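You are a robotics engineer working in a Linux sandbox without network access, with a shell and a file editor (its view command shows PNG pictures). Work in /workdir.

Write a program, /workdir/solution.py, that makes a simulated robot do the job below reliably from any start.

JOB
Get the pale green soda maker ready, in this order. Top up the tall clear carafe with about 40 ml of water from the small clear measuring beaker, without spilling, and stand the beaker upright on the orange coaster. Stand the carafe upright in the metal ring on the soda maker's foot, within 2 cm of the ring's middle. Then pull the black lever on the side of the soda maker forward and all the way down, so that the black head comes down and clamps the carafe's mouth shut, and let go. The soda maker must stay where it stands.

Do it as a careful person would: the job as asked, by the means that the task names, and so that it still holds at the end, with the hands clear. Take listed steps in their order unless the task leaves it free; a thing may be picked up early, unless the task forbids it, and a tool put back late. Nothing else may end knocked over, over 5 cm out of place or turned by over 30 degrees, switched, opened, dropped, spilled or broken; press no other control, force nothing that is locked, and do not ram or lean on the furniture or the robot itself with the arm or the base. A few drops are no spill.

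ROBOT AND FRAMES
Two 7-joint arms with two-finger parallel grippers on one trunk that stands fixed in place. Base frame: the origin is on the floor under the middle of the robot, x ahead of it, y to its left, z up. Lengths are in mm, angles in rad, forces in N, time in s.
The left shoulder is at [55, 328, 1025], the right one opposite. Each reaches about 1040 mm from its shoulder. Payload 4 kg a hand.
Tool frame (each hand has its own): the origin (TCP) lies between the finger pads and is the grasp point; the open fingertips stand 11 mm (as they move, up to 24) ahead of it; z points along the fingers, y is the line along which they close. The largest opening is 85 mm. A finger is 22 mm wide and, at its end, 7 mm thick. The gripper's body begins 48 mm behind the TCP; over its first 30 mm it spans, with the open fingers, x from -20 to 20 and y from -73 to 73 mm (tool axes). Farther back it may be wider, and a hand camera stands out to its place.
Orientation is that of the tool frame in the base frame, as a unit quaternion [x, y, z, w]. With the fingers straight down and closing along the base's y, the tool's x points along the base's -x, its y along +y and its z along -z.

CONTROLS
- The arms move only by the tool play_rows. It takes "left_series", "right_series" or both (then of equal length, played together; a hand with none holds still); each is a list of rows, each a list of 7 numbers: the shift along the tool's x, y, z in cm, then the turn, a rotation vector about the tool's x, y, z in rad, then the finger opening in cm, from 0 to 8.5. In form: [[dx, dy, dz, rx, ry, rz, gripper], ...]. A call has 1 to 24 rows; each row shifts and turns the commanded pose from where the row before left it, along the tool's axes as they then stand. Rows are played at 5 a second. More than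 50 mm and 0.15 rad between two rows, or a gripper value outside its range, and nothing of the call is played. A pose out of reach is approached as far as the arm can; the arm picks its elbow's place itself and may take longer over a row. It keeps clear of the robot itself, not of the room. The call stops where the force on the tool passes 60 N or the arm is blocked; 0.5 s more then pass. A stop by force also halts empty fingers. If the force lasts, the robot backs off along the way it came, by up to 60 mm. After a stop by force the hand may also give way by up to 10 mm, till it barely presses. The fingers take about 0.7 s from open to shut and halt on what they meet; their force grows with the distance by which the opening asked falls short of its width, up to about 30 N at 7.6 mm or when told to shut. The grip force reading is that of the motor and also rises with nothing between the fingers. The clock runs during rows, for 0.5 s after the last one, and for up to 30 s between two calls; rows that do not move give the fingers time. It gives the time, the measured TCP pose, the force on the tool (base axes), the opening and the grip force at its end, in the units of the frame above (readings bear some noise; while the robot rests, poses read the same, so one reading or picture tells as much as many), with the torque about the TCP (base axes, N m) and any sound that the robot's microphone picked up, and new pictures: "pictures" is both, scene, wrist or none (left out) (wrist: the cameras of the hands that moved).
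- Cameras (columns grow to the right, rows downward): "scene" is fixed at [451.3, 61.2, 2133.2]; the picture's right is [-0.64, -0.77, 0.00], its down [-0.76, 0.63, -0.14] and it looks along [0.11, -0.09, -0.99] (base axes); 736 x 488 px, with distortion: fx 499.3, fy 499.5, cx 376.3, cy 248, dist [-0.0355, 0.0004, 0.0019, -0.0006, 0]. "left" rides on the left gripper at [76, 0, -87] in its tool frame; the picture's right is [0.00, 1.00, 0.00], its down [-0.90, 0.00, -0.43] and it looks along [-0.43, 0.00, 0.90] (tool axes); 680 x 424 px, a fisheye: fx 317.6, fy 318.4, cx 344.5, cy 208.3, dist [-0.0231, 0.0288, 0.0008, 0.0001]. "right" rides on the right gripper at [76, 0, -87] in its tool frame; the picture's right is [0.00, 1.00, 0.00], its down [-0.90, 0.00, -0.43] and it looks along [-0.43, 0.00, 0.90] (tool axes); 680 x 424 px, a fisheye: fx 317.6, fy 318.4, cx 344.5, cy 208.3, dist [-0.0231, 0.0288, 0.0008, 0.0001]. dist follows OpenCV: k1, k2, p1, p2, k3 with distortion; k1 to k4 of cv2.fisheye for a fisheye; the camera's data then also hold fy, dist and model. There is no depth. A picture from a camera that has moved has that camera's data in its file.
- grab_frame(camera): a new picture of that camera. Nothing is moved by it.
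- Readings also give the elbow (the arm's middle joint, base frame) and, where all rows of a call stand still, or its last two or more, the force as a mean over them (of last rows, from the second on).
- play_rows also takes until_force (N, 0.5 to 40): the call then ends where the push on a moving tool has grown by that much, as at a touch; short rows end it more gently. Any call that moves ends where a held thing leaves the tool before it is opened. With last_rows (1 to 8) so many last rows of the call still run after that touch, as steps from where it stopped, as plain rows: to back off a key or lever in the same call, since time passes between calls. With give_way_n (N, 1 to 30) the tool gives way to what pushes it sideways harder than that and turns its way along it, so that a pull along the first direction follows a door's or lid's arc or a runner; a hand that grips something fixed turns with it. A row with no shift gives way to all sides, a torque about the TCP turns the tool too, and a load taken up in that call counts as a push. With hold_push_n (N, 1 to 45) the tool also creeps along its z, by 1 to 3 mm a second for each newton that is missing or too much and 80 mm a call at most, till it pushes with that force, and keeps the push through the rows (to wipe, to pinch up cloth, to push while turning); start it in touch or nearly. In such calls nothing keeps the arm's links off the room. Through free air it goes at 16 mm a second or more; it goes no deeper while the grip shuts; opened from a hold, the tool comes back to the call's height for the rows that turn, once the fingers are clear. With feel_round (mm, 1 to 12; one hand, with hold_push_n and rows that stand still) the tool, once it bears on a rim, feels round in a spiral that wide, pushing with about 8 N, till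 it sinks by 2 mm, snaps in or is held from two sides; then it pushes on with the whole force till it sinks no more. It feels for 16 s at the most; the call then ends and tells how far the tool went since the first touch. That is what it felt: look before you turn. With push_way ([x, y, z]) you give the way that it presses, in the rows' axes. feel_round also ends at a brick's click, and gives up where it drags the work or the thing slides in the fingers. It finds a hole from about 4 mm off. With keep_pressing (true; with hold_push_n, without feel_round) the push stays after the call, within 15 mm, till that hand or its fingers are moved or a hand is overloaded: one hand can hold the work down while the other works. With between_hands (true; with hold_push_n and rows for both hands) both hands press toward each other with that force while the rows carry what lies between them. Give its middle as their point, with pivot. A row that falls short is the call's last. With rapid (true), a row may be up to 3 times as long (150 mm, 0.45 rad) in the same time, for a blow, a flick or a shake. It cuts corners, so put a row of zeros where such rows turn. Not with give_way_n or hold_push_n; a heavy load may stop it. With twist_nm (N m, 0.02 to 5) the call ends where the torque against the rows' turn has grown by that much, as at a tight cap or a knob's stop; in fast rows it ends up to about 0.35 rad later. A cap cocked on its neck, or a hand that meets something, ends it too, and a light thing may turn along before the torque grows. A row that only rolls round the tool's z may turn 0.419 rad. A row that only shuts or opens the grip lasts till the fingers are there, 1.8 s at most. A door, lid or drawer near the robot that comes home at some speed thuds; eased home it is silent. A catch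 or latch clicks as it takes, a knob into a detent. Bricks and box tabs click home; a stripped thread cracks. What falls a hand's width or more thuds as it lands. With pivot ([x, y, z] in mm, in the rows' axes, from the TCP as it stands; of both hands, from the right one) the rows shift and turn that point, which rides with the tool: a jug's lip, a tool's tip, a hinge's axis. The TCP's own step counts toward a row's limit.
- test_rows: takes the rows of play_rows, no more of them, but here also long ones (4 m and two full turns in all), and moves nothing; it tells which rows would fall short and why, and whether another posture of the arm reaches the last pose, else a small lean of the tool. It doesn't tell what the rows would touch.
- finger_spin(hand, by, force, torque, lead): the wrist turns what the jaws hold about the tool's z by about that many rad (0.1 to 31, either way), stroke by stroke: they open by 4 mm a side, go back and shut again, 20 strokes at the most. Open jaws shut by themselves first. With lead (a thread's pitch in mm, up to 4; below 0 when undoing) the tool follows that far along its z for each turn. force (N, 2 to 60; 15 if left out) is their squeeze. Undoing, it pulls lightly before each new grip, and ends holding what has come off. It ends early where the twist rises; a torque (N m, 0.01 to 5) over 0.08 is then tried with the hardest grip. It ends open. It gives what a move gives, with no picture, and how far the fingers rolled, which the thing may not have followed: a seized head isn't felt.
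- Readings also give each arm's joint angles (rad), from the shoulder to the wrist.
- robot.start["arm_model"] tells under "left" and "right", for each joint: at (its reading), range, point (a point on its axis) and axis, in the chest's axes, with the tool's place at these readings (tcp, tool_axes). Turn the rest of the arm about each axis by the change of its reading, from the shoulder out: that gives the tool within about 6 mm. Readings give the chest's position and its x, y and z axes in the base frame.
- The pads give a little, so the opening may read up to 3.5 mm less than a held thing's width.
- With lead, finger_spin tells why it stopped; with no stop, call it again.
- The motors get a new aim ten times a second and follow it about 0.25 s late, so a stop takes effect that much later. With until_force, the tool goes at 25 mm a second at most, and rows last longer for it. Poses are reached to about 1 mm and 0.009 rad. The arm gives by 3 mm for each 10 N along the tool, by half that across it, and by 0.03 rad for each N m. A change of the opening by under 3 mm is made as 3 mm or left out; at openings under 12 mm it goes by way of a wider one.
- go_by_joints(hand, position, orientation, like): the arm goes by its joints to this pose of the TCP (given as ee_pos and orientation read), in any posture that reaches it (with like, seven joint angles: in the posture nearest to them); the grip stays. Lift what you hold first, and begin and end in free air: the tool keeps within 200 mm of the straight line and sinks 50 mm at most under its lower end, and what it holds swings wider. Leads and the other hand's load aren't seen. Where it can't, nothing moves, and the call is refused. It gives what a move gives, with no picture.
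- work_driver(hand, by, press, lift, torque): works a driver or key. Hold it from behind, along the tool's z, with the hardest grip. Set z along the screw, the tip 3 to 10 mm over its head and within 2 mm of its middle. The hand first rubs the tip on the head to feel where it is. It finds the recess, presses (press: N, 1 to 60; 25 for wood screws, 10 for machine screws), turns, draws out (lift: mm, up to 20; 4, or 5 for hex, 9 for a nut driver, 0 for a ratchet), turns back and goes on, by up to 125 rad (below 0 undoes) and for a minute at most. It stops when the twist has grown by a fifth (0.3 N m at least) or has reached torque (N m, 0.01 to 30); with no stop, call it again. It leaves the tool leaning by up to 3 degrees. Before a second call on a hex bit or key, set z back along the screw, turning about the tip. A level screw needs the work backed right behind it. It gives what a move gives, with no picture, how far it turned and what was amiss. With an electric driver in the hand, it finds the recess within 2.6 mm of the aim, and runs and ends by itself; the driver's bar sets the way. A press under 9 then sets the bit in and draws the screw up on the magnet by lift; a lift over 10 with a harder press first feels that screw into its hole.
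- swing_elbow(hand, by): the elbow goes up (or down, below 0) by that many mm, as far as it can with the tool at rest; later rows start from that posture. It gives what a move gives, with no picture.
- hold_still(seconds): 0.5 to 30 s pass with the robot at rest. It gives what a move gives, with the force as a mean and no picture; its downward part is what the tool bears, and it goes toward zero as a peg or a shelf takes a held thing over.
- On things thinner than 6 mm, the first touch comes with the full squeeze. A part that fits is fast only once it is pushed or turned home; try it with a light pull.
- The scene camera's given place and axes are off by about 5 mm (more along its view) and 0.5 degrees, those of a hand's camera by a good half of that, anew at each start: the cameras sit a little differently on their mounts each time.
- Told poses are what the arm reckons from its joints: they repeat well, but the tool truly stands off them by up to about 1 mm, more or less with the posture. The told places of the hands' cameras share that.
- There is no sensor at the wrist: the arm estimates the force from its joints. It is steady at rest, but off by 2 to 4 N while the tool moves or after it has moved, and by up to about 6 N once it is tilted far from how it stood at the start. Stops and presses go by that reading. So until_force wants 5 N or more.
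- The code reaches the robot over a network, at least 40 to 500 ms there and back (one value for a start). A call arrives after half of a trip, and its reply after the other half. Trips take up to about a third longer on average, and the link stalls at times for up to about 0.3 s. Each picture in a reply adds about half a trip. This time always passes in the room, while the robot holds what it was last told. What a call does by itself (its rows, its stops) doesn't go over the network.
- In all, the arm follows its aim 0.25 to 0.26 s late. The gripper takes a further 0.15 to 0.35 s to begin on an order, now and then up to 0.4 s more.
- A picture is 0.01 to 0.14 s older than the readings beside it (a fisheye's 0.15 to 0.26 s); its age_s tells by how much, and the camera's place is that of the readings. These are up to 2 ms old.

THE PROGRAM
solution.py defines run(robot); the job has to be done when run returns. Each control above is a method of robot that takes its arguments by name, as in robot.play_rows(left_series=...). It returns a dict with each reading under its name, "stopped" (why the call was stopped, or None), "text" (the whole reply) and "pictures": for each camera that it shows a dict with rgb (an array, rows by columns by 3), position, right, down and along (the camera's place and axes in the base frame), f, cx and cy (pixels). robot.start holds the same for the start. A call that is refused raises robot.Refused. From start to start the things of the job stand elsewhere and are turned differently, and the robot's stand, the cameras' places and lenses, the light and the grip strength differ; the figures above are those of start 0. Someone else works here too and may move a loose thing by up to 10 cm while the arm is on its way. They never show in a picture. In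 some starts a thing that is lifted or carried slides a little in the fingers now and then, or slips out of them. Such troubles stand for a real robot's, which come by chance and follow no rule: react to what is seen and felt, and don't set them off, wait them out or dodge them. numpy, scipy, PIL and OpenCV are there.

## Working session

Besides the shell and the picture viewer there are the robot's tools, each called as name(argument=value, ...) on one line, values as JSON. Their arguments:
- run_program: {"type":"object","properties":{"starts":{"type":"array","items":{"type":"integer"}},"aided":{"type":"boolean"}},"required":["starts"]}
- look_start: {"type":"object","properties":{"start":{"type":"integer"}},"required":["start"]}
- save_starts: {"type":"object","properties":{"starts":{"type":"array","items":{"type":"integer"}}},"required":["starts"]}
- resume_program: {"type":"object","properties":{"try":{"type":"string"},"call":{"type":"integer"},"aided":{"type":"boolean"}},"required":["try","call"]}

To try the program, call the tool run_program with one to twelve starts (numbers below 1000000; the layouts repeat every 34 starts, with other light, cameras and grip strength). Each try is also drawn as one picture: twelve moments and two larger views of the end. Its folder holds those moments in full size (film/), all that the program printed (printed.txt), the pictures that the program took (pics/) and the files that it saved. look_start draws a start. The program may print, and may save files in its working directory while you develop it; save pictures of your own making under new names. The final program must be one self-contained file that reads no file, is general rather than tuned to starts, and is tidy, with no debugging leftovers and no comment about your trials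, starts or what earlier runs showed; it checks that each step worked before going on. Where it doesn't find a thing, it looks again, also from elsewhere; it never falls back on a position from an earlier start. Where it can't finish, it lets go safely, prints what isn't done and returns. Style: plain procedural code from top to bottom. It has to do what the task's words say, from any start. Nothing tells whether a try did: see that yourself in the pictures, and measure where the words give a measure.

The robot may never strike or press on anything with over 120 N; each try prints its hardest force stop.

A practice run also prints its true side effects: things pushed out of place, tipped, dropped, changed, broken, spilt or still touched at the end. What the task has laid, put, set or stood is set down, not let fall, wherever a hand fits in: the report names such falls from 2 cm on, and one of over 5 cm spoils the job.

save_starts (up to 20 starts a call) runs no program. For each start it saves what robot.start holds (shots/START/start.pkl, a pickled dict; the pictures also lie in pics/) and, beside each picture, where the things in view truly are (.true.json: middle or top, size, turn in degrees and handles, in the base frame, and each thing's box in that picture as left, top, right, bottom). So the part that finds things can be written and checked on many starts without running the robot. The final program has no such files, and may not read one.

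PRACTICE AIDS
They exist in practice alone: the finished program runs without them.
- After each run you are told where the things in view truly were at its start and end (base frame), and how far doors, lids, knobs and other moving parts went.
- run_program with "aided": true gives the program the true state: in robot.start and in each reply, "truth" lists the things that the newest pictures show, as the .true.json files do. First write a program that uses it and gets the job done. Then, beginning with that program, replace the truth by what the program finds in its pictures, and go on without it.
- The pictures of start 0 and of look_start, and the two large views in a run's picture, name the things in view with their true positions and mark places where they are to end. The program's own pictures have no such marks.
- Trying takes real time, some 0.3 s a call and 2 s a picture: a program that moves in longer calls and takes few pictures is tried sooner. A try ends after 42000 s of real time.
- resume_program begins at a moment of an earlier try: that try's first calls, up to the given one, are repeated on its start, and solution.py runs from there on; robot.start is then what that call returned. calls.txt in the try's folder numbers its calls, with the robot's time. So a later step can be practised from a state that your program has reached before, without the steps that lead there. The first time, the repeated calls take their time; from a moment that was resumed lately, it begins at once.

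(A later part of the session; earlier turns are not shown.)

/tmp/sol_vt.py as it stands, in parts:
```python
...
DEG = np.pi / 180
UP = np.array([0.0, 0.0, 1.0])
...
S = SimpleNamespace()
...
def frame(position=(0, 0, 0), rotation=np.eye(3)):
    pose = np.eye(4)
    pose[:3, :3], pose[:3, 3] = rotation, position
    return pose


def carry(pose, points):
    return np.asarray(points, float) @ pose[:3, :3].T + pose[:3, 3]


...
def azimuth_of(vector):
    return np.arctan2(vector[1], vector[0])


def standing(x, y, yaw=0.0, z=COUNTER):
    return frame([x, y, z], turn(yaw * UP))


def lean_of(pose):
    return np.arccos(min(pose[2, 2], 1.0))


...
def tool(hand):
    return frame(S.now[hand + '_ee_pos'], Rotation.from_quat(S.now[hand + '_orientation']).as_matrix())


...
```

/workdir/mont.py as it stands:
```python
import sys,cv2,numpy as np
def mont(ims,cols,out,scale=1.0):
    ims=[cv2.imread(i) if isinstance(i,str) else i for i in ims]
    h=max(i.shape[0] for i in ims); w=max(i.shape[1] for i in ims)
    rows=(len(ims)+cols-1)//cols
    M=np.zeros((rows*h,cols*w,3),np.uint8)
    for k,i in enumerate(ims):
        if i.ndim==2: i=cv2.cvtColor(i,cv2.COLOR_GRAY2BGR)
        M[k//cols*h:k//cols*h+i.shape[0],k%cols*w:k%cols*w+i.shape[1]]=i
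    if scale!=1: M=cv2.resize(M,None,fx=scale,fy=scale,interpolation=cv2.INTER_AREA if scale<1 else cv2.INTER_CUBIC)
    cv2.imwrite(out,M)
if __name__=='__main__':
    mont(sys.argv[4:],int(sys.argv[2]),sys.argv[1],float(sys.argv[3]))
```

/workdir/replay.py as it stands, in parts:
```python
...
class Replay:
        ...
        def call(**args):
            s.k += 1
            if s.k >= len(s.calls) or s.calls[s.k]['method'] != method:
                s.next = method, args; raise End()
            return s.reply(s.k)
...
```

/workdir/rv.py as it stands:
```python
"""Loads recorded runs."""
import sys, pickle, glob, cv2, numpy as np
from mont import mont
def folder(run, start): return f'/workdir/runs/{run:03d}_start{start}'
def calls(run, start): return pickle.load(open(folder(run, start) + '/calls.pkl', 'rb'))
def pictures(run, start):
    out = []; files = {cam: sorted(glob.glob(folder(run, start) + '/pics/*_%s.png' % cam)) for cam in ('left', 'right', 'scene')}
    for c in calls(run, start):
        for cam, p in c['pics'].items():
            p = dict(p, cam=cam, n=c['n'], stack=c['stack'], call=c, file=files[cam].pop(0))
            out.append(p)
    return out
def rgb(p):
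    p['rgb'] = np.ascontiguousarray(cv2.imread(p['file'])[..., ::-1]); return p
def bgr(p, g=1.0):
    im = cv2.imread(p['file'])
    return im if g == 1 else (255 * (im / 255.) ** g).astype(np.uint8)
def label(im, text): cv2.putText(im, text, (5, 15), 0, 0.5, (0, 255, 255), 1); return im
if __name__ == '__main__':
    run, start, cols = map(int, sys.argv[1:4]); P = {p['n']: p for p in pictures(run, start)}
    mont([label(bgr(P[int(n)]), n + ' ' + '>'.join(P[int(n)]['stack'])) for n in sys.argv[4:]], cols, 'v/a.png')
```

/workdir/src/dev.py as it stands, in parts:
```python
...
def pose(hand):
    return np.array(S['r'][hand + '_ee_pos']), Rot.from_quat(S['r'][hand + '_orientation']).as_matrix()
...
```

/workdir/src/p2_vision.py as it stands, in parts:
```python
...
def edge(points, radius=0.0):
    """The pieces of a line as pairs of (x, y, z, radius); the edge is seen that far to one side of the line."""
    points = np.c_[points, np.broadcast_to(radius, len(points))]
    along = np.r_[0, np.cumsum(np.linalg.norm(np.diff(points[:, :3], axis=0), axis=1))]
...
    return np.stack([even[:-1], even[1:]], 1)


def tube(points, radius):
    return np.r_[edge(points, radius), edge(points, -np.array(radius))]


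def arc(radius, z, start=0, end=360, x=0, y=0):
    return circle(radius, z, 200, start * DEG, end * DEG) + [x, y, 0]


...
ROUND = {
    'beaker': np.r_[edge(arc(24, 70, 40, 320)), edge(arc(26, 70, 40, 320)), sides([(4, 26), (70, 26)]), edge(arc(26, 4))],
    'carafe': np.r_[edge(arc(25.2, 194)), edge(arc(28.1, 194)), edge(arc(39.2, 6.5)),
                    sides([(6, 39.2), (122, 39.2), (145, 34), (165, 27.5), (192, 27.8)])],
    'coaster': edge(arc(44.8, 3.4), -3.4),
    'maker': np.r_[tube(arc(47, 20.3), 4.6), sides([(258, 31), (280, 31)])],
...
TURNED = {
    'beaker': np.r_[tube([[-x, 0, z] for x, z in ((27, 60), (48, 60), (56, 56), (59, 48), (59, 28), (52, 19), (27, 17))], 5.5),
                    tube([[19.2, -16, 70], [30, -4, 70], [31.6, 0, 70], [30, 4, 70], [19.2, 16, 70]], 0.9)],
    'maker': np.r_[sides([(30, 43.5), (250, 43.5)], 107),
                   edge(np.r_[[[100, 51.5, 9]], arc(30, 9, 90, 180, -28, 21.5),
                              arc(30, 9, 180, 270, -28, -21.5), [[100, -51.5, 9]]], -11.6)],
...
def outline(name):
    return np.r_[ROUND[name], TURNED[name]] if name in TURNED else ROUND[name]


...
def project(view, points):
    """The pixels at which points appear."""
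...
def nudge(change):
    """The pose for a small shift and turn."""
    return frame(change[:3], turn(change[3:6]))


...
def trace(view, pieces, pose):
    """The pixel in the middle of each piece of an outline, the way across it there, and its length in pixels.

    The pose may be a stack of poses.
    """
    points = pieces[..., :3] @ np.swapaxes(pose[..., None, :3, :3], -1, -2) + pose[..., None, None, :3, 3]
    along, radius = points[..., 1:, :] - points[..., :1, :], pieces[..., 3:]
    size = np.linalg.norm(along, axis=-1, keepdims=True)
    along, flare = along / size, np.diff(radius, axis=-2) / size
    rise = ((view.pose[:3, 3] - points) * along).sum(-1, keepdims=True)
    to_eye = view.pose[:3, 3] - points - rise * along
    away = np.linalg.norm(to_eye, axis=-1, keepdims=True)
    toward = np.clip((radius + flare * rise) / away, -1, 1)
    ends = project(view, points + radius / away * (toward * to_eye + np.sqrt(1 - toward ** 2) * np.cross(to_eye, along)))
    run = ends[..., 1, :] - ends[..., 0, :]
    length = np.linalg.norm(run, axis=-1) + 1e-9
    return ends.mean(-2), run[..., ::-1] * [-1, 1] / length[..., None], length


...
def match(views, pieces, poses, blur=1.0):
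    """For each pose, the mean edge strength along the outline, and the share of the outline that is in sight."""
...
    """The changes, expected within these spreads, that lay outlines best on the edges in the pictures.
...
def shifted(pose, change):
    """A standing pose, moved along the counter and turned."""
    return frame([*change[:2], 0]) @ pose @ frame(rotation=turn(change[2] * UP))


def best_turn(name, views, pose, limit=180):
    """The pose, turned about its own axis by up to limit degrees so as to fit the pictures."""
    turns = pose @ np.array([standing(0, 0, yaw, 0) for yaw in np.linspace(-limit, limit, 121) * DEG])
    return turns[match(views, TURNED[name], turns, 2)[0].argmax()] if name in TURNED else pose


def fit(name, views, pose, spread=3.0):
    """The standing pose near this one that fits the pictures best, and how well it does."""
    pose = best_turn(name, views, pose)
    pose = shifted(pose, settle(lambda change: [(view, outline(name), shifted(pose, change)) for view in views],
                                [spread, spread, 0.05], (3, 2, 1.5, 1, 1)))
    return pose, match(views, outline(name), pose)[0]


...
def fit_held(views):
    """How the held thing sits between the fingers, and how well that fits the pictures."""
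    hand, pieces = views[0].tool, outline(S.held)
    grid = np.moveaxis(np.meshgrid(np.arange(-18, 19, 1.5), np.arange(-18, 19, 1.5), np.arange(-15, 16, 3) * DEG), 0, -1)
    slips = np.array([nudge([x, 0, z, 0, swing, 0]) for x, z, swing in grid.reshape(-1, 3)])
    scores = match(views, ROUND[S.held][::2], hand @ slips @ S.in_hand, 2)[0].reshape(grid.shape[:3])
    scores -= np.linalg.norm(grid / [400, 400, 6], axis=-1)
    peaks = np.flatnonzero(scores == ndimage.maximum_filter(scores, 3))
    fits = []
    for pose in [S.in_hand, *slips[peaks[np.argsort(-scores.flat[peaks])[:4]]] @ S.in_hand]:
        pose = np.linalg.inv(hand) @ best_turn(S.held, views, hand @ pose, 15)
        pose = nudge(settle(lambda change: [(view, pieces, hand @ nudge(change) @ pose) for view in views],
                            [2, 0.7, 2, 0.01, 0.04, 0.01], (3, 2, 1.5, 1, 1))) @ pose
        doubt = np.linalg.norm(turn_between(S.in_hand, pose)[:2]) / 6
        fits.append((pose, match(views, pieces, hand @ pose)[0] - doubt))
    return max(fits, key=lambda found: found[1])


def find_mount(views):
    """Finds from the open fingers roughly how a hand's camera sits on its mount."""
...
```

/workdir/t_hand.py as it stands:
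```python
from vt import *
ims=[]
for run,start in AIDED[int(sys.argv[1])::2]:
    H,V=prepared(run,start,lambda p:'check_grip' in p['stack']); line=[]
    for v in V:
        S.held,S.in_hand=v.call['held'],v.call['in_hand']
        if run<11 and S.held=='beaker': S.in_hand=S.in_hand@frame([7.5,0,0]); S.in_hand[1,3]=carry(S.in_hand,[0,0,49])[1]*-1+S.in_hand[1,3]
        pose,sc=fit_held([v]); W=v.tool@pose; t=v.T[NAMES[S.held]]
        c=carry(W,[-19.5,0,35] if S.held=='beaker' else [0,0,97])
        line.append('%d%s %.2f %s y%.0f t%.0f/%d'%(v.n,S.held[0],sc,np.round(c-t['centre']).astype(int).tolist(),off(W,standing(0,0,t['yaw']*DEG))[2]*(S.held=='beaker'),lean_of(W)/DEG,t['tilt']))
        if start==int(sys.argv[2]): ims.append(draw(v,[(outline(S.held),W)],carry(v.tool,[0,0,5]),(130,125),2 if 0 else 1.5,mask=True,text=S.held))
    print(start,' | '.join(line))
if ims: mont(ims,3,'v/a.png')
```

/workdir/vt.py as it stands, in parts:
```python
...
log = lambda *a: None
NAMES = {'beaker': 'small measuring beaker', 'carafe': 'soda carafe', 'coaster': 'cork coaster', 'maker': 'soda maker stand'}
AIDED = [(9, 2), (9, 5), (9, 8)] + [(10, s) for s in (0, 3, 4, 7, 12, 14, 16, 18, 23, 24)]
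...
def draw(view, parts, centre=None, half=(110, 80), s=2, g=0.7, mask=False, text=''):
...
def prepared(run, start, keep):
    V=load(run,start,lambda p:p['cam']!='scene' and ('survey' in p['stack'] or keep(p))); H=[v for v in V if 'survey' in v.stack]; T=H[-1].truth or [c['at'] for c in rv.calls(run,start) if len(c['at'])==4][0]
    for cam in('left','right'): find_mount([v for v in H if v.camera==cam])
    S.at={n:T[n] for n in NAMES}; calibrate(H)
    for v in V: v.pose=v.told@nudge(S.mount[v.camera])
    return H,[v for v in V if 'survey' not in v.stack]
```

View /workdir/v/a.png

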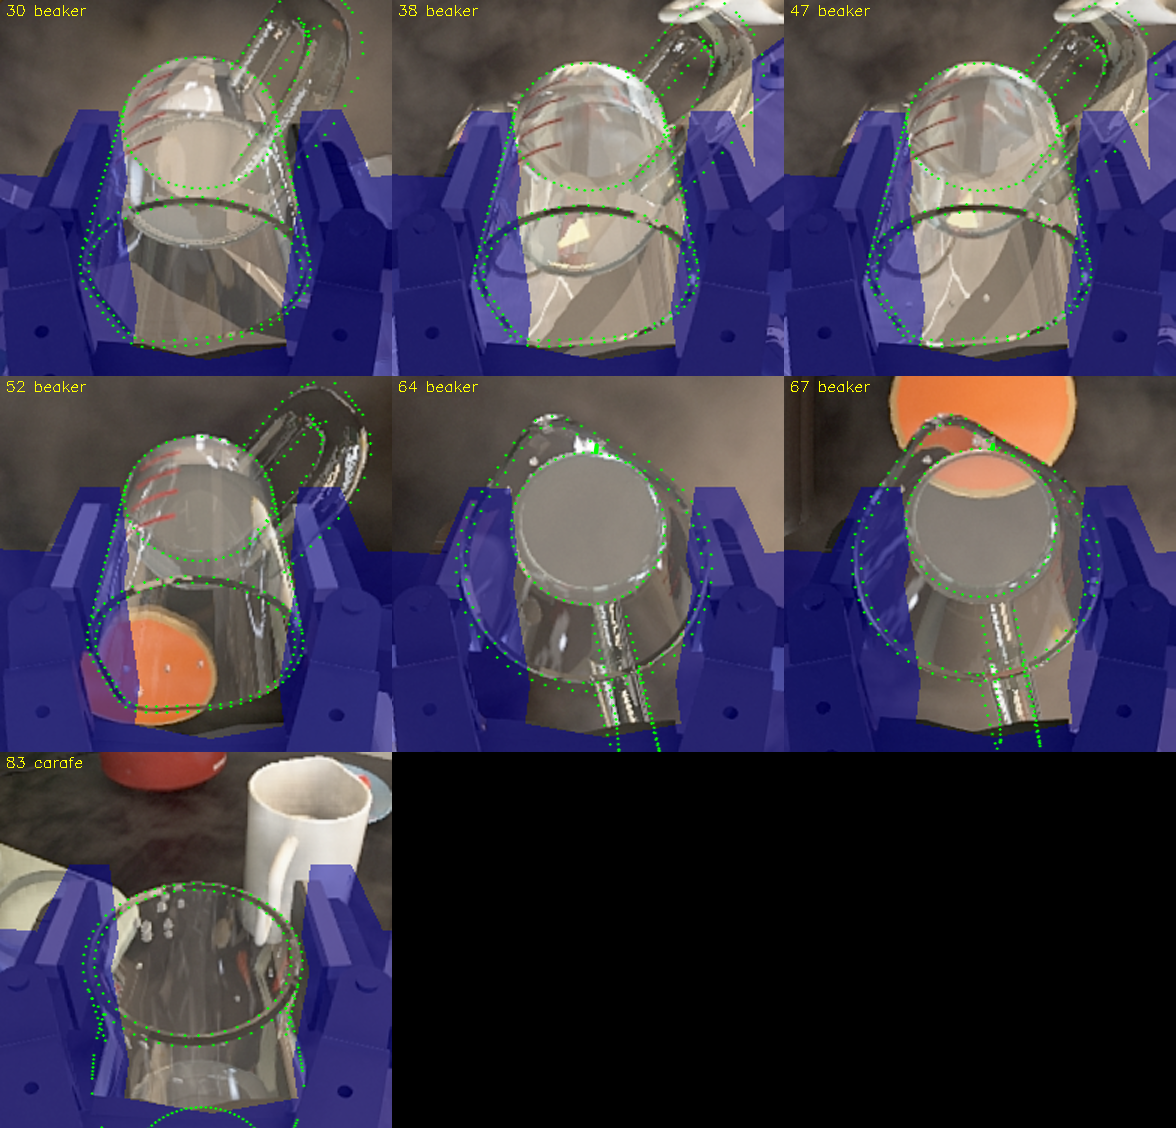

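```bash
cd /workdir; python - <<'EOF'
from vt import *
for run,start in AIDED:
    C=rv.calls(run,start); now={}; line=[]; first=None
    for c in C:
        now.update(c['reply'])
        if c['held'] is None: first=None; continue
        t=[t for t in c['reply'].get('truth') or [] if t['name']==NAMES[c['held']]]
        if 'check_grip' in c['stack'] and t:
            T=frame(now['left_ee_pos'],Rotation.from_quat(now['left_orientation']).as_matrix()); p=carry(np.linalg.inv(T),t[0]['centre'])
            if first is None: first=p; line.append('||'+c['held'][0])
            else: line.append('%s t%+.0f'%(np.round(p-first).astype(int).tolist(),t[0]['tilt']-lean_of(T@c['in_hand'])/DEG))
    print(start,' '.join(line))
EOF
grep -n "def \|^[A-Z_]* = " src/p2_vision.py
```

```text
2 ||b [-1, 0, 0] t+0 [-1, -2, 0] t-1 ||b [-2, 0, 2] t+2 ||c [-1, 1, 1] t+1 [-4, 1, 0] t-0
5 ||b [-1, 0, 0] t+0 [0, 0, 0] t+0 ||b [-1, 1, -1] t-0 ||c [1, 0, 0] t-0 [1, 0, 0] t-0
8 ||b [0, 0, 1] t-0 [1, 0, 0] t+0 ||b [1, 0, -1] t-0 ||c [0, 0, 0] t-0 [0, 0, 0] t-0
0 ||b [2, 0, -1] t+0 [1, -1, 1] t-2 [0, 0, 1] t+2 ||b [-1, -1, 0] t-0 ||c [0, 0, 0] t-0 [1, -1, 0] t-0
3 ||b [0, 0, 0] t-0 [0, 0, 0] t+0 [0, -1, -1] t-0 ||b [0, 0, -1] t-0 ||c [0, 0, 0] t-0 [-1, 0, 0] t-0
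4 ||b [-1, 1, 8] t+4 [0, 0, 9] t+4 [-1, 0, 9] t+3 ||b [-6, 0, -1] t+1 ||c [0, 0, 0] t+1 [2, 2, 0] t+1
7 ||b [1, 0, -1] t+0 [4, 0, 3] t+1
12 ||b [0, 1, 1] t-0 [0, 0, 1] t-0 [-2, 1, 8] t+1 ||b
14 ||b [0, 0, 0] t+0 [-2, 1, -1] t+0 [-2, 1, 1] t+1 ||b [0, 0, 0] t+1 ||c [0, 0, 0] t+1 [1, 0, -1] t+1
16 ||c [-1, -1, 0] t-0 ||b [-1, -1, 0] t+0 [-1, 0, 2] t-3 [0, 0, 6] t+2 ||b [-1, 0, 0] t-0 ||c [0, -1, 0] t-0 [0, 0, 0] t-0
18 ||b [-3, 1, 1] t-0 [-2, 1, 0] t+0 [-4, 1, 6] t+1 ||b [0, 1, 0] t-0 ||c
23 ||b [1, -1, -1] t-0 [-2, 1, 0] t+0 [-2, 1, 0] t-0 ||b [1, 1, 0] t-0 ||c [1, -1, 0] t-0 [1, 0, 0] t-0
24 ||b
5:def edge(points, radius=0.0):
13:def tube(points, radius):
17:def arc(radius, z, start=0, end=360, x=0, y=0):
21:def sides(profile, x=0.0):
27:ROUND = {
34:TURNED = {
41:FINGERS = np.concatenate([edge(np.array(line) * [1, side, 1]) for side in (1, -1) for line in (
46:def outline(name):
52:def project(view, points):
69:def sample(image, pixels):
77:def nudge(change):
82:def covered(view, bodies):
92:def robot_parts(hand, seen_by):
103:def look(camera):
109:def view_of(camera, picture):
123:def trace(view, pieces, pose):
142:def edge_along(edges, pixels, across):
148:def in_sight(view, pieces, pixels):
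152:def match(views, pieces, poses, blur=1.0):
163:def settle(scene, spreads, reaches=(3, 2, 1.5, 1, 1)):
193:def shifted(pose, change):
198:def best_turn(name, views, pose, limit=180):
204:def fit(name, views, pose, spread=3.0):
212:def search(name, views, middle, reach):
225:def fit_held(views):
243:def find_mount(views):
253:def calibrate(views):
255:    def scene(change):
270:def bare_counter(view, ground):
283:def map_counter(views):
```

```bash
cd /workdir; python - <<'EOF'
s=open('src/p2_vision.py').read()
a=s.index('def edge('); b=s.index('def tube(')
s=s[:a]+'''def edge(points, radius=0.0, near_side=False):
    """The pieces of a line as pairs of (x, y, z, radius, near_side).

    With a radius, the line is the middle of something round, whose edge shows to one side of it.
    With near_side, it runs round an upright wall and shows only where that faces the camera.
    """
    points = np.c_[points, np.broadcast_to(radius, len(points)), np.full(len(points), near_side)]
    along = np.r_[0, np.cumsum(np.linalg.norm(np.diff(points[:, :3], axis=0), axis=1))]
    even = np.stack([np.interp(np.linspace(0, along[-1], int(along[-1] / 3) + 2), along, part) for part in points.T], -1)
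    return np.stack([even[:-1], even[1:]], 1)


'''+s[b:]
s=s.replace("edge(arc(26, 4))","edge(arc(26, 1), 0, True)").replace("edge(arc(39.2, 6.5))","edge(arc(39.2, 5), 0, True)")
s=s.replace("along, radius = points[..., 1:, :] - points[..., :1, :], pieces[..., 3:]","along, radius = points[..., 1:, :] - points[..., :1, :], pieces[..., 3:4]")
s=s.replace("""    ends = project(view, points + radius / away * (toward * to_eye + np.sqrt(1 - toward ** 2) * np.cross(to_eye, along)))
""","""    aside = np.cross(to_eye, along)
    ends = project(view, points + radius / away * (toward * to_eye + np.sqrt(1 - toward ** 2) * aside))
    shown = pieces[:, 0, 4] * (aside[..., 0, :] * pose[..., None, :3, 2]).sum(-1) >= 0
""")
s=s.replace("/ length[..., None], length\n","/ length[..., None], length * shown\n")
s=s.replace("""    hand, pieces = views[0].tool, outline(S.held)
""","""    hand, pieces = views[0].tool, outline(S.held)
    views[0].clear = np.ones_like(views[0].clear)
""")
s=s.replace("[2, 0.7, 2, 0.01, 0.04, 0.01], (3, 2, 1.5, 1, 1))) @ pose","[2, 0.7, 2, 0.01, 0.04, 0.01], (2, 1.5, 1, 1))) @ pose")
s=s.replace("scores = match(views, ROUND[S.held][::2], hand @ slips @ S.in_hand, 2)[0]","scores = match(views, ROUND[S.held][::2], hand @ slips @ S.in_hand, 1.5)[0]")
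s=s.replace("np.arange(-18, 19, 1.5), np.arange(-18, 19, 1.5), np.arange(-15, 16, 3) * DEG","np.arange(-16, 17.), np.arange(-16, 17.), np.arange(-9, 10, 3) * DEG")
open('src/p2_vision.py','w').write(s)
s=open('t_hand.py').read()
s=s.replace("line.append('%d%s %.2f %s y%.0f t%.0f/%d'","e=np.linalg.norm(c-t['centre']); ALL.append((S.held=='beaker',e,abs(lean_of(W)/DEG-t['tilt'])))\n        if e>3.5 or ALL[-1][2]>2.5: line.append('%d%s %.2f %s y%.0f t%.0f/%d'").replace("ims=[]","ims=[]; ALL=[]")
s+="A=np.array(ALL)\nfor k in (1,0): print('median',np.median(A[A[:,0]==k],0),'p90',np.percentile(A[A[:,0]==k],90,0))\n"
open('t_hand.py','w').write(s)
EOF
export OMP_NUM_THREADS=1 OPENBLAS_NUM_THREADS=1; time (python t_hand.py 0 2 > /tmp/a & python t_hand.py 1 -1 > /tmp/b; wait); cat /tmp/a /tmp/b
```

```text
2 58b 0.64 [2, -4, -1] y-1 t5/0 | 62b 0.63 [-3, 0, 4] y-0 t5/2 | 87c 0.50 [-5, 1, -2] y0 t4/0
8 61b 0.66 [2, 0, 2] y-1 t5/0 | 87c 0.55 [-9, 2, -7] y-0 t6/0
3 67b 0.62 [-6, 1, -4] y0 t11/0
7 44b 0.54 [1, 2, 3] y11 t25/25
14 37b 0.65 [0, 4, -1] y11 t23/24 | 46b 0.72 [1, 3, -2] y13 t23/24 | 92c 0.55 [-4, 0, -4] y0 t3/1
18 
24 
median [1.         2.16552315 0.96453945] p90 [1.         4.13159223 2.88343671]
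median [0.         2.00608303 0.57394618] p90 [0.         5.49536995 3.19230377]
5 61b 0.65 [1, -1, -1] y1 t4/0 | 82c 0.66 [7, -1, -3] y-0 t3/0 | 88c 0.66 [3, -2, -2] y-0 t1/0 | 91c 0.50 [-10, 1, -7] y-0 t7/0
0 93c 0.49 [0, -2, -5] y0 t1/0
4 91c 0.53 [-1, 2, -7] y0 t2/1
12 
16 81b 0.58 [2, -2, 1] y0 t6/0
23 66b 0.57 [-3, 3, -3] y0 t9/0
median [1.         1.50616785 0.8441843 ] p90 [1.         2.92769709 1.96869174]
median [0.         2.60530041 0.80389758] p90 [0.         7.47472106 1.86239873]
real	1m19.590s
user	2m17.823s
sys	0m17.633s
```

```bash
cd /workdir; python - <<'EOF'
s=open('src/p2_vision.py').read()
a=s.index('def fit_held('); b=s.index('def find_mount(')
s=s[:a]+'''def fit_held(views):
    """How the held thing sits between the fingers, and how well that fits; the left camera's view comes first."""
    hand, pieces = views[0].tool, outline(S.held)
    views[0].clear = np.ones_like(views[0].clear)
    grid = np.moveaxis(np.meshgrid(np.arange(-18, 19.), np.arange(-18, 19.), np.arange(-8, 9, 4) * DEG), 0, -1)
    slips = np.array([nudge([x, 0, z, 0, swing, 0]) for x, z, swing in grid.reshape(-1, 3)])
    scores = match(views, ROUND[S.held][::2], hand @ slips @ S.in_hand, 1.5)[0].reshape(grid.shape[:3])
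    scores -= np.linalg.norm(grid / [400, 400, 3], axis=-1)
    peaks = np.flatnonzero(scores == ndimage.maximum_filter(scores, 3))
    fits = []
    for slip in [np.eye(4), *slips[peaks[np.argsort(-scores.flat[peaks])[:4]]]]:
        slip = nudge(settle(lambda change: [(view, pieces, hand @ nudge(change) @ slip @ S.in_hand) for view in views],
                            [1.5, 0.7, 1.5, 0.01, 0.012, 0.01], (2, 1.5, 1, 1))) @ slip
        doubt = np.linalg.norm(np.r_[slip[:3, 3] / 400, slip[0, 2] / 3])
        fits.append((slip @ S.in_hand, match(views, pieces, hand @ slip @ S.in_hand)[0] - doubt))
    return max(fits, key=lambda found: found[1])


'''+s[b:]
a=s.index('def best_turn('); b=s.index("    pose = shifted(pose, settle")
s=s[:a]+'''def fit(name, views, pose, spread=3.0):
    """The standing pose near this one that fits the pictures best, and how well it does."""
    if name in TURNED:
        turns = pose @ np.array([standing(0, 0, yaw, 0) for yaw in np.arange(0, 360, 2) * DEG])
        pose = turns[match(views, TURNED[name], turns, 2)[0].argmax()]
'''+s[b:]
open('src/p2_vision.py','w').write(s)
EOF
export OMP_NUM_THREADS=1 OPENBLAS_NUM_THREADS=1; time (python t_hand.py 0 2 > /tmp/a & python t_hand.py 1 -1 > /tmp/b; wait); cat /tmp/a /tmp/b
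```

```text
2 58b 0.65 [1, -4, -1] y-0 t4/0 | 87c 0.48 [-6, 0, -2] y0 t4/0
8 87c 0.53 [-12, 2, -7] y-0 t8/0
3 
7 44b 0.47 [4, 0, 2] y-4 t28/25
14 64b 0.58 [0, 0, -2] y0 t5/0 | 92c 0.52 [-6, 1, -4] y0 t4/1
18 
24 
median [1.         1.89829368 0.77524902] p90 [1.         2.83265363 1.20843405]
median [0.         1.40934907 0.42213092] p90 [0.         6.78827927 3.82639826]
5 91c 0.51 [-6, -1, -4] y-0 t4/0
0 93c 0.47 [1, -2, -5] y0 t1/0
4 
12 
16 
23 96c 0.52 [0, 0, -4] y0 t0/0
median [1.         1.19257031 0.6200199 ] p90 [1.         2.41544562 1.26706381]
median [0.         2.11423792 0.49348214] p90 [0.         4.44474078 0.97953159]
real	1m10.017s
user	2m2.943s
sys	0m13.063s
```

```bash
cd /workdir; cat >> src/p2_vision.py <<'EOF'


# ---------------------------------------------------------------- the water

def water_level(views, pose, radius, lowest, highest):
    """The height, on its axis, of the water in a round vessel, and how clearly it shows."""
    line = edge(arc(radius, 0))
    line[..., 2] = -(line[..., :2] @ pose[2, :2]) / pose[2, 2]
    heights = np.arange(lowest, highest, 0.1)
    scores = match(views, line, pose @ np.array([frame(height * UP) for height in heights]))[0]
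    S.dbg = heights, scores, line
    return heights[scores.argmax()], scores.max()
EOF
cat > t_level.py <<'EOF'
from vt import *
import re
ims=[]
for run,start in AIDED[int(sys.argv[1])::2]:
    H,V=prepared(run,start,lambda p:True); line=[]; C=rv.calls(run,start)
    pour=[c['n'] for c in C if c['stack']==['top_up','play']][0] if any(c['stack']==['top_up','play'] for c in C) else 999
    tilt=re.findall(r'POUR (\d+)',open(rv.folder(run,start)+'/log.txt').read())
    line.append('S%.1f'%water_level(H,S.at['beaker'],24,8,62)[0]); line.append('Sc%.1f'%water_level(H,S.at['carafe'],37,25,115)[0])
    for v in V:
        if v.camera=='left' and 'check_grip' in v.stack and v.call['held']=='beaker':
            S.held,S.in_hand='beaker',v.call['in_hand']@frame([7.5,0,0]); S.in_hand[1,3]-=carry(S.in_hand,[0,0,49])[1]
            W=v.tool@fit_held([v])[0]; k='h' if lean_of(W)<.2 else 't'
        elif v.camera=='left' and 'take_beaker' in v.stack and v.call['held'] is None and np.linalg.norm(v.tool[:3,3]-v.truth['beaker'][:3,3])<160:
            W=fit('beaker',[v],v.truth['beaker'])[0]; k='p'
        elif v.camera=='right' and 'top_up' in v.stack:
            W=fit('carafe',[v],v.truth['carafe'])[0]; k='C'
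        else: continue
        h,sc=water_level([v],W,*((37,25,115) if k=='C' else (24,8,62))); line.append(('|| ' if v.n>pour and '||' not in ''.join(line) else '')+'%s%.1f(%.0f)'%(k,h,sc*100))
        if start==int(sys.argv[2]): ims.append(draw(v,[(S.dbg[2],W@frame(h*UP))],carry(W,[0,0,h]),(80,70),2,text=line[-1]))
    print(start,tilt,' '.join(line))
if ims: mont(ims,4,'v/a.png')
EOF
export OMP_NUM_THREADS=1 OPENBLAS_NUM_THREADS=1; time (python t_level.py 0 3 > /tmp/a & python t_level.py 1 -1 > /tmp/b; wait); cat /tmp/a /tmp/b
```

```text
2 [] S42.9 Sc65.0 h14.2(46) C66.5(51) t40.5(42) C66.0(51) C66.1(52) || C76.0(45) t22.6(33) h14.8(36) h12.7(60)
8 [] S42.4 Sc64.2 h41.9(61) C66.1(57) t40.7(39) C65.7(54) C65.6(59) || C76.0(55) t20.2(36) h22.6(93) h22.7(80)
3 ['68'] S35.9 Sc65.0 p32.4(85) h35.0(66) C65.3(37) t33.9(41) C65.1(38) C65.1(37) || C73.1(51) C72.2(44) t16.7(26) h16.2(39) p23.3(110) h22.6(119) h22.8(85)
7 ['65'] S42.0 Sc64.1 p36.4(72) h40.0(74) C66.1(39) t37.3(47) C66.3(43) C66.3(45) || C74.1(39) C74.3(37) t19.9(40)
14 ['62'] S42.9 Sc64.5 p39.6(70) h42.0(68) C67.0(41) t40.0(49) C67.0(46) C66.8(40) || C74.7(51) C73.7(42) t25.2(52) h28.9(51) p25.9(61) h24.0(83) h9.0(45)
18 ['68'] S35.0 Sc65.8 p33.7(63) h32.9(48) C67.3(47) t34.3(58) C67.0(45) C66.7(45) || C73.4(38) C74.0(41) t8.0(51) h17.2(47) p22.2(100) h22.0(98) h23.5(82)
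24 [] S36.6 Sc64.5 p36.8(49) h35.2(58) C66.2(29)
5 [] S39.5 Sc53.8 h37.7(68) C61.8(50) t38.3(51) C61.8(52) C61.7(50) || C75.6(32) t15.3(32) h22.3(72) h21.9(91)
0 ['65'] S37.1 Sc56.7 p37.5(52) h37.6(45) C62.0(54) t8.0(32) C61.9(51) C61.9(52) || C67.7(54) C69.0(53) t23.3(47) h21.3(47) p25.2(74) h9.5(45) h8.3(51)
4 ['71'] S41.7 Sc64.5 p38.9(55) h39.7(49) C66.3(39) t8.1(41) C65.9(32) C65.7(34) || C79.1(40) C77.6(43) t8.0(47) h8.4(33) p15.1(120) h15.3(85) h8.2(75)
12 ['71'] S37.9 Sc64.5 p38.6(54) h12.4(57) C65.1(51) t35.1(40) C64.8(53) C65.2(55) || C74.5(54) C74.5(55) t18.1(43) h14.2(48) p19.3(96) h19.7(80)
16 ['65'] S41.0 Sc63.7 p39.7(61) h40.3(52) C66.1(56) t40.1(40) C66.1(57) C66.2(59) || C72.0(60) C72.3(56) t28.6(41) h24.9(41) p30.0(77) h28.5(90) h8.1(67)
23 ['65'] S36.7 Sc65.3 p39.2(55) h39.3(59) C65.7(57) t36.3(57) C65.4(55) C65.4(55) || C71.7(49) C72.1(50) t21.3(53) h19.5(52) p26.4(90) h24.6(85) h23.8(93)
real	1m5.805s
user	2m0.313s
sys	0m7.081s
```

View /workdir/v/a.png

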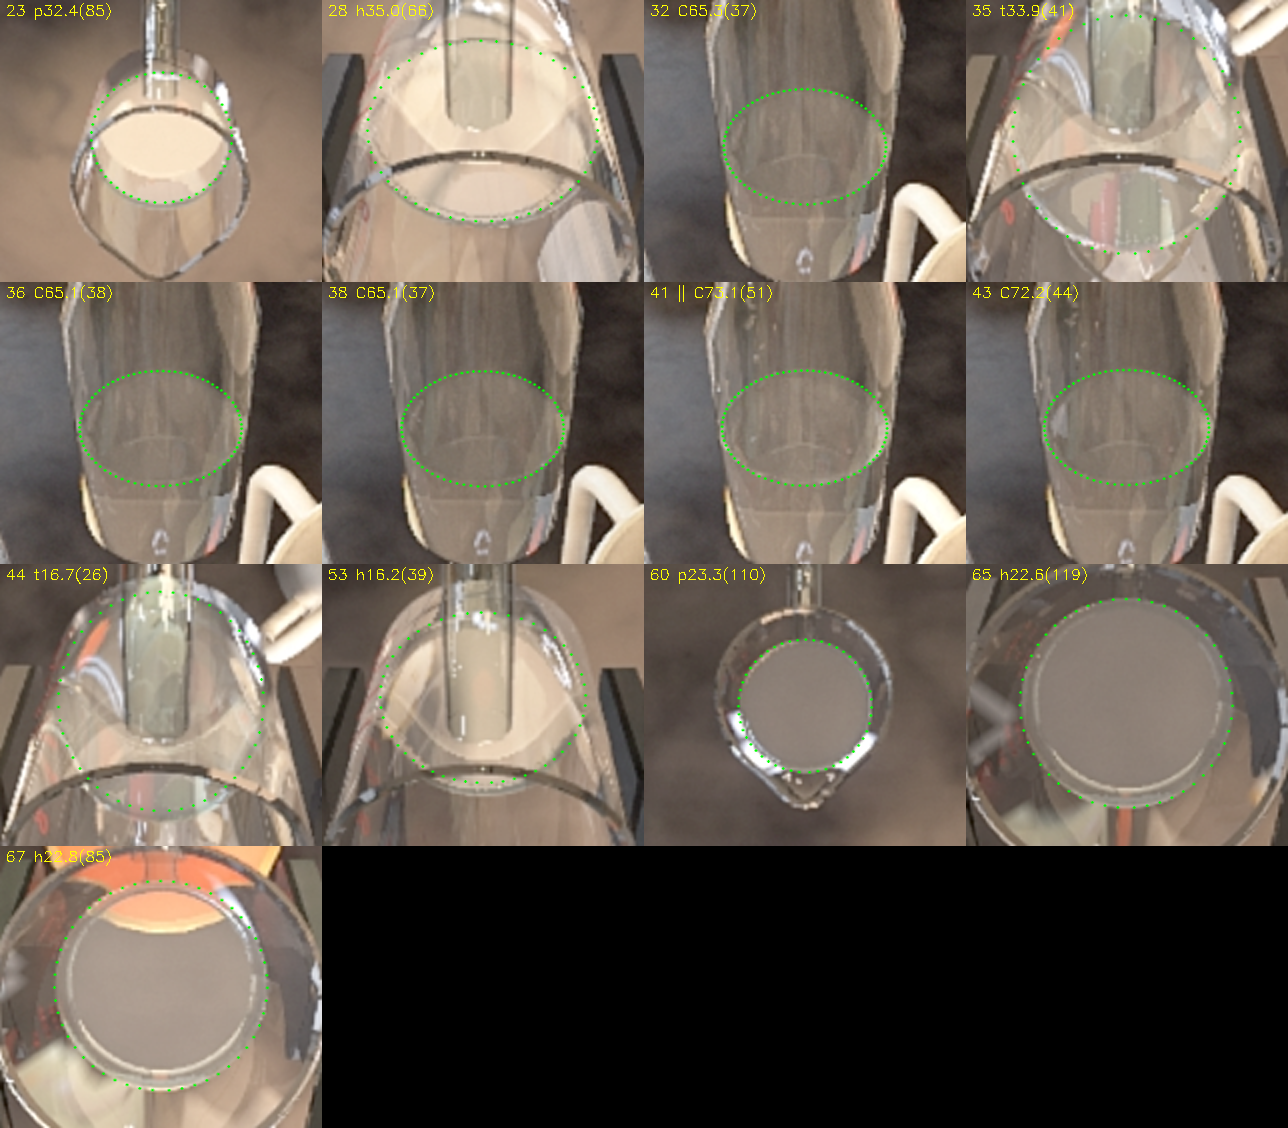

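```bash
cd /workdir; cat > t_level2.py <<'EOF'
from vt import *
import pickle
D={}
for run,start in AIDED:
    H,V=prepared(run,start,lambda p:'top_up' in p['stack']); d=D[start]={'S':(H,S.at['beaker']),'C':[]}
    for v in V:
        if v.camera=='left' and 'take_beaker' in v.stack and v.call['held']=='beaker':
            S.held,S.in_hand='beaker',v.call['in_hand']@frame([7.5,0,0]); S.in_hand[1,3]-=carry(S.in_hand,[0,0,49])[1]
            d['h']=([v],v.tool@fit_held([v])[0])
        elif v.camera=='left' and 'take_beaker' in v.stack and v.call['held'] is None and np.linalg.norm(v.tool[:3,3]-v.truth['beaker'][:3,3])<160: d['p']=([v],fit('beaker',[v],v.truth['beaker'])[0])
        elif v.camera=='right': d['C'].append(([v],fit('carafe',[v],v.truth['carafe'])[0]))
for r in (22.5,23,23.5,24,24.5,25):
    R={k:np.array([water_level(*d[k],r,25,55) if k in d else (np.nan,np.nan) for d in D.values()]) for k in 'Sph'}
    print(r,{k:np.round(np.nanmean(R[k],0),2).tolist() for k in R},{k:np.round([np.nanmean(R[k][:,0]-R['S'][:,0]),np.nanstd(R[k][:,0]-R['S'][:,0])],1).tolist() for k in 'ph'})
for r in (35,35.5,36,36.5,37,37.5,38):
    R=[np.array([water_level(*c,r,40,100) for c in d['C']]) for d in D.values()]
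    print(r,np.round(np.mean([x[:,1].mean() for x in R]),3),[round(float(x[0,0]),1) for x in R],[round(float(x[-1,0]-x[:3,0].mean()),1) for x in R])
ims=[]
for s in (5,0,8):
    for c in (D[s]['C'][1],D[s]['C'][-1]):
        h=water_level(*c,37,40,100)[0]; ims.append(draw(c[0][0],[(S.dbg[2][::3],c[1]@frame(h*UP))],carry(c[1],[0,0,62]),(55,60),4,text='%d %.1f'%(s,h)))
mont([ims[i] for i in (0,2,4,1,3,5)],3,'v/a.png')
EOF
python t_level2.py
```

```text
22.5 {'S': [41.61, 0.36], 'p': [40.29, 0.62], 'h': [39.53, 0.42]} {'p': [-0.7, 2.3], 'h': [-1.4, 2.0]}
23 {'S': [40.8, 0.39], 'p': [39.54, 0.63], 'h': [38.79, 0.46]} {'p': [-0.6, 2.3], 'h': [-1.4, 1.9]}
23.5 {'S': [40.06, 0.41], 'p': [38.45, 0.62], 'h': [38.33, 0.51]} {'p': [-1.0, 2.4], 'h': [-1.1, 1.5]}
24 {'S': [39.35, 0.43], 'p': [37.28, 0.62], 'h': [37.93, 0.56]} {'p': [-1.4, 2.3], 'h': [-0.8, 1.4]}
24.5 {'S': [38.72, 0.44], 'p': [36.34, 0.61], 'h': [37.88, 0.56]} {'p': [-1.7, 2.3], 'h': [-0.2, 1.2]}
25 {'S': [38.09, 0.45], 'p': [35.42, 0.6], 'h': [38.06, 0.55]} {'p': [-1.9, 2.4], 'h': [0.7, 1.4]}
35 0.5 [67.3, 64.5, 66.6, 64.0, 66.5, 66.2, 66.3, 66.6, 67.1, 66.9, 67.1, 66.9, 66.9] [11.1, 13.3, 9.9, 6.5, 6.1, 13.2, 7.6, 8.7, 6.4, 6.4, 7.0, 6.5, 0.0]
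35.5 0.504 [67.0, 64.5, 66.3, 63.8, 66.4, 66.5, 66.6, 66.1, 67.2, 66.9, 67.0, 66.4, 66.9] [10.9, 9.6, 10.3, 6.7, 6.1, 12.9, 8.1, 9.0, 6.3, 6.5, 7.3, 6.5, 0.0]
36 0.497 [67.2, 64.1, 66.3, 63.4, 66.0, 66.6, 66.5, 65.9, 67.3, 66.5, 67.2, 66.3, 66.6] [10.0, 10.3, 10.1, 7.0, 6.7, 12.3, 8.1, 9.1, 6.6, 6.6, 7.2, 6.4, 0.0]
36.5 0.481 [66.9, 62.6, 66.1, 62.6, 65.7, 66.5, 66.4, 65.6, 67.2, 66.4, 67.2, 66.0, 66.7] [9.6, 12.4, 10.2, 7.3, 6.9, 12.0, 8.2, 9.4, 6.6, 6.3, 7.1, 6.3, 0.0]
37 0.466 [66.5, 61.8, 66.1, 62.0, 65.3, 66.3, 66.1, 65.1, 67.0, 66.1, 67.3, 65.7, 66.2] [9.8, 13.8, 10.2, 7.1, 7.0, 11.6, 8.1, 9.5, 6.8, 6.2, 7.0, 6.6, 0.0]
37.5 0.457 [65.6, 60.9, 65.7, 61.3, 64.9, 65.9, 65.7, 64.5, 66.6, 65.3, 66.6, 65.4, 64.8] [10.5, 14.8, 10.3, 6.9, 7.5, 11.8, 8.1, 9.4, 6.9, 6.3, 7.4, 6.9, 0.0]
38 0.456 [64.9, 60.1, 64.9, 60.3, 64.3, 64.5, 65.0, 64.0, 65.9, 64.8, 65.8, 65.1, 64.3] [11.0, 16.3, 10.6, 7.2, 8.0, 16.3, 8.6, 9.4, 7.1, 6.7, 7.7, 7.1, 0.0]
```

View /workdir/v/a.png

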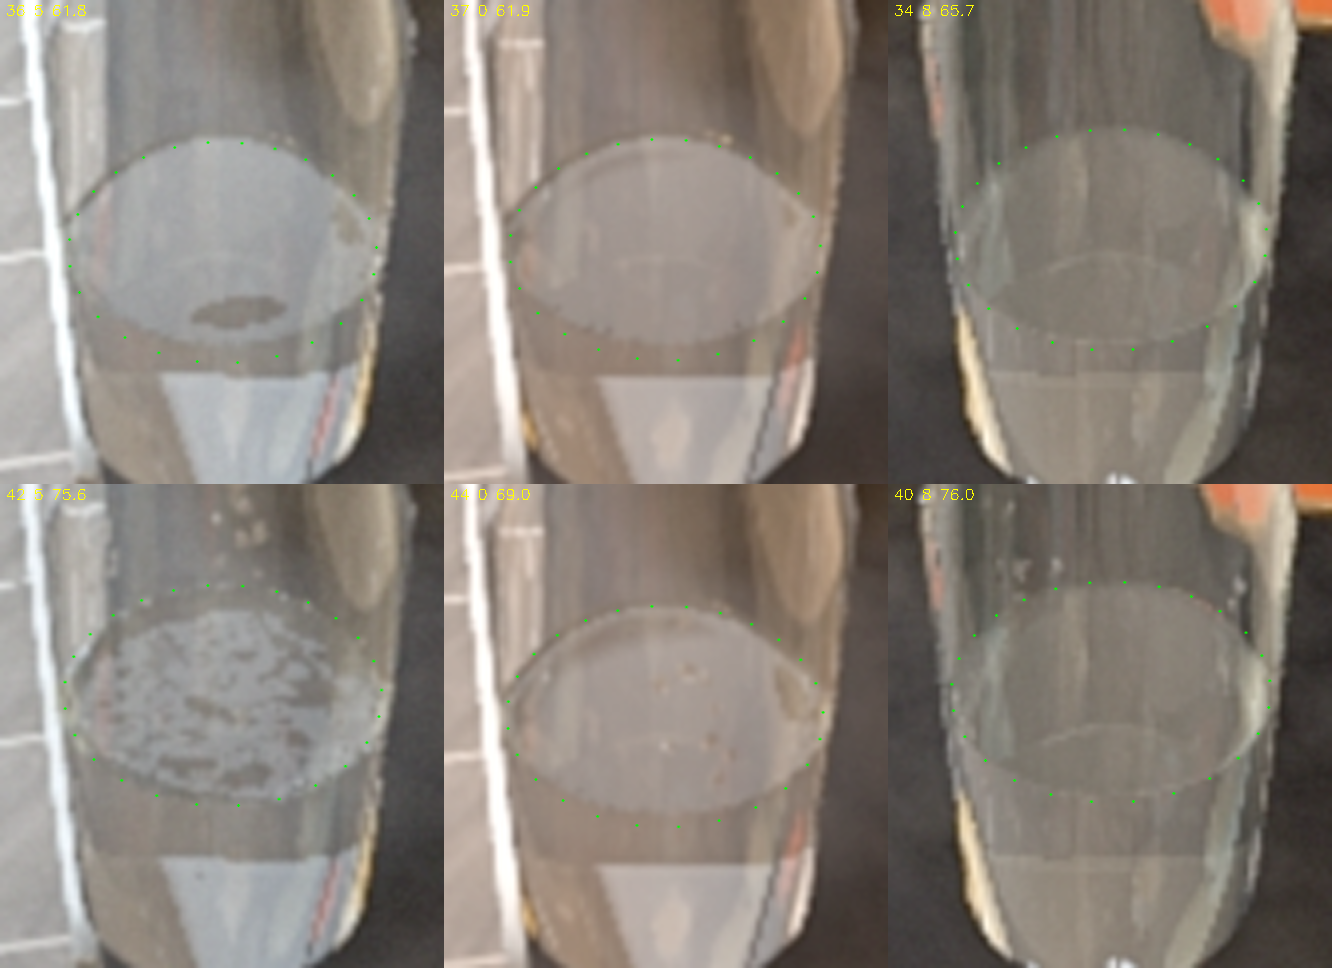

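```bash
cd /workdir; python - <<'EOF'
s=open('t_level2.py').read()
s=s[:s.index('for r in (22.5')]
s+='''
def curve(views,pose,line,hs): return match(views,line,pose@np.array([frame(h*UP) for h in hs]))[0]
hs=np.arange(45,100,.1)
def ell(far):
    def f(c):
        a=azimuth_of(carry(np.linalg.inv(c[1]),c[0][0].pose[:3,3])); P=arc(36.3,0); P[:,0]=np.where(P[:,0]<0,P[:,0]*far/36.3,P[:,0]); return edge(carry(standing(0,0,a,0),P))
    return f
for nm,f in (('near',lambda c:edge(arc(36.3,0),0,True)),('e31',ell(31)),('e33',ell(33)),('e35',ell(35))):
    print(nm)
    for s,d in D.items():
        cs=[curve(*c,f(c),hs) for c in d['C']]
        print('  ',s,' '.join('%.1f(%.0f)'%(hs[c.argmax()],c.max()*100) for c in cs[1:]),end=';')
    print()
'''
open('t_level3.py','w').write(s)
EOF
python t_level3.py
```

```text
near
   2 67.9(41) 67.8(45) 80.1(39);   5 67.5(62) 66.8(61) 79.6(43);   8 66.8(45) 66.4(51) 76.6(50);   0 66.5(60) 66.4(61) 71.3(70) 72.2(69);   3 65.6(31) 65.8(30) 71.7(57) 72.3(41);   4 67.0(36) 66.8(39) 82.5(36) 80.0(30);   7 66.9(38) 67.0(39) 74.9(35) 75.4(37);   12 52.9(39) 53.8(41) 53.3(41) 53.3(40);   14 67.8(47) 67.5(37) 78.0(47) 74.3(42);   16 67.4(44) 67.7(50) 73.0(50) 74.2(46);   18 67.7(49) 67.4(48) 74.0(39) 74.9(36);   23 54.5(47) 54.5(46) 54.6(45) 54.7(46);   24 ;
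e31
   2 69.0(51) 68.6(51) 80.4(41);   5 67.1(69) 66.6(69) 73.5(36);   8 68.5(45) 68.4(49) 78.8(44);   0 66.4(69) 66.3(70) 71.6(75) 72.4(74);   3 67.9(32) 68.1(31) 77.0(34) 74.2(33);   4 66.7(30) 67.4(33) 83.5(32) 81.4(38);   7 68.5(38) 68.4(39) 75.7(32) 76.2(33);   12 68.4(44) 68.6(46) 77.5(48) 77.5(51);   14 69.1(39) 68.9(34) 78.6(44) 75.7(35);   16 69.0(48) 69.0(53) 75.1(50) 75.8(51);   18 68.7(43) 68.4(42) 74.7(36) 75.9(35);   23 68.1(46) 67.9(44) 74.2(38) 74.9(38);   24 ;
e33
   2 68.1(57) 67.9(58) 79.5(41);   5 66.3(66) 65.8(66) 74.1(32);   8 67.5(52) 67.5(56) 77.7(52);   0 65.6(67) 65.6(70) 70.8(75) 71.8(75);   3 67.3(36) 67.3(34) 76.4(38) 73.6(39);   4 66.8(32) 66.6(36) 82.5(38) 80.0(41);   7 67.7(44) 67.7(44) 75.4(37) 75.3(37);   12 67.2(52) 67.6(54) 76.4(55) 76.5(58);   14 68.6(46) 68.2(40) 77.8(48) 75.0(42);   16 68.2(56) 68.3(60) 74.2(58) 74.8(57);   18 68.2(50) 68.1(48) 74.5(42) 75.5(41);   23 67.3(52) 67.1(50) 73.4(45) 74.0(44);   24 ;
e35
   2 67.4(59) 67.2(60) 77.7(39);   5 65.1(59) 64.7(59) 74.4(31);   8 66.8(56) 66.6(61) 76.7(57);   0 64.2(60) 64.3(62) 69.9(68) 70.8(70);   3 66.4(37) 66.0(35) 75.6(39) 72.9(43);   4 66.4(34) 66.4(38) 81.4(39) 79.1(43);   7 66.9(46) 67.2(47) 74.8(40) 75.2(39);   12 66.0(58) 66.4(59) 75.2(60) 75.5(62);   14 67.9(50) 67.5(43) 76.8(47) 74.2(46);   16 67.2(60) 67.3(64) 72.8(62) 73.7(59);   18 67.7(52) 67.4(51) 73.9(44) 74.7(44);   23 66.4(55) 66.4(55) 72.6(48) 73.0(49);   24 ;
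```

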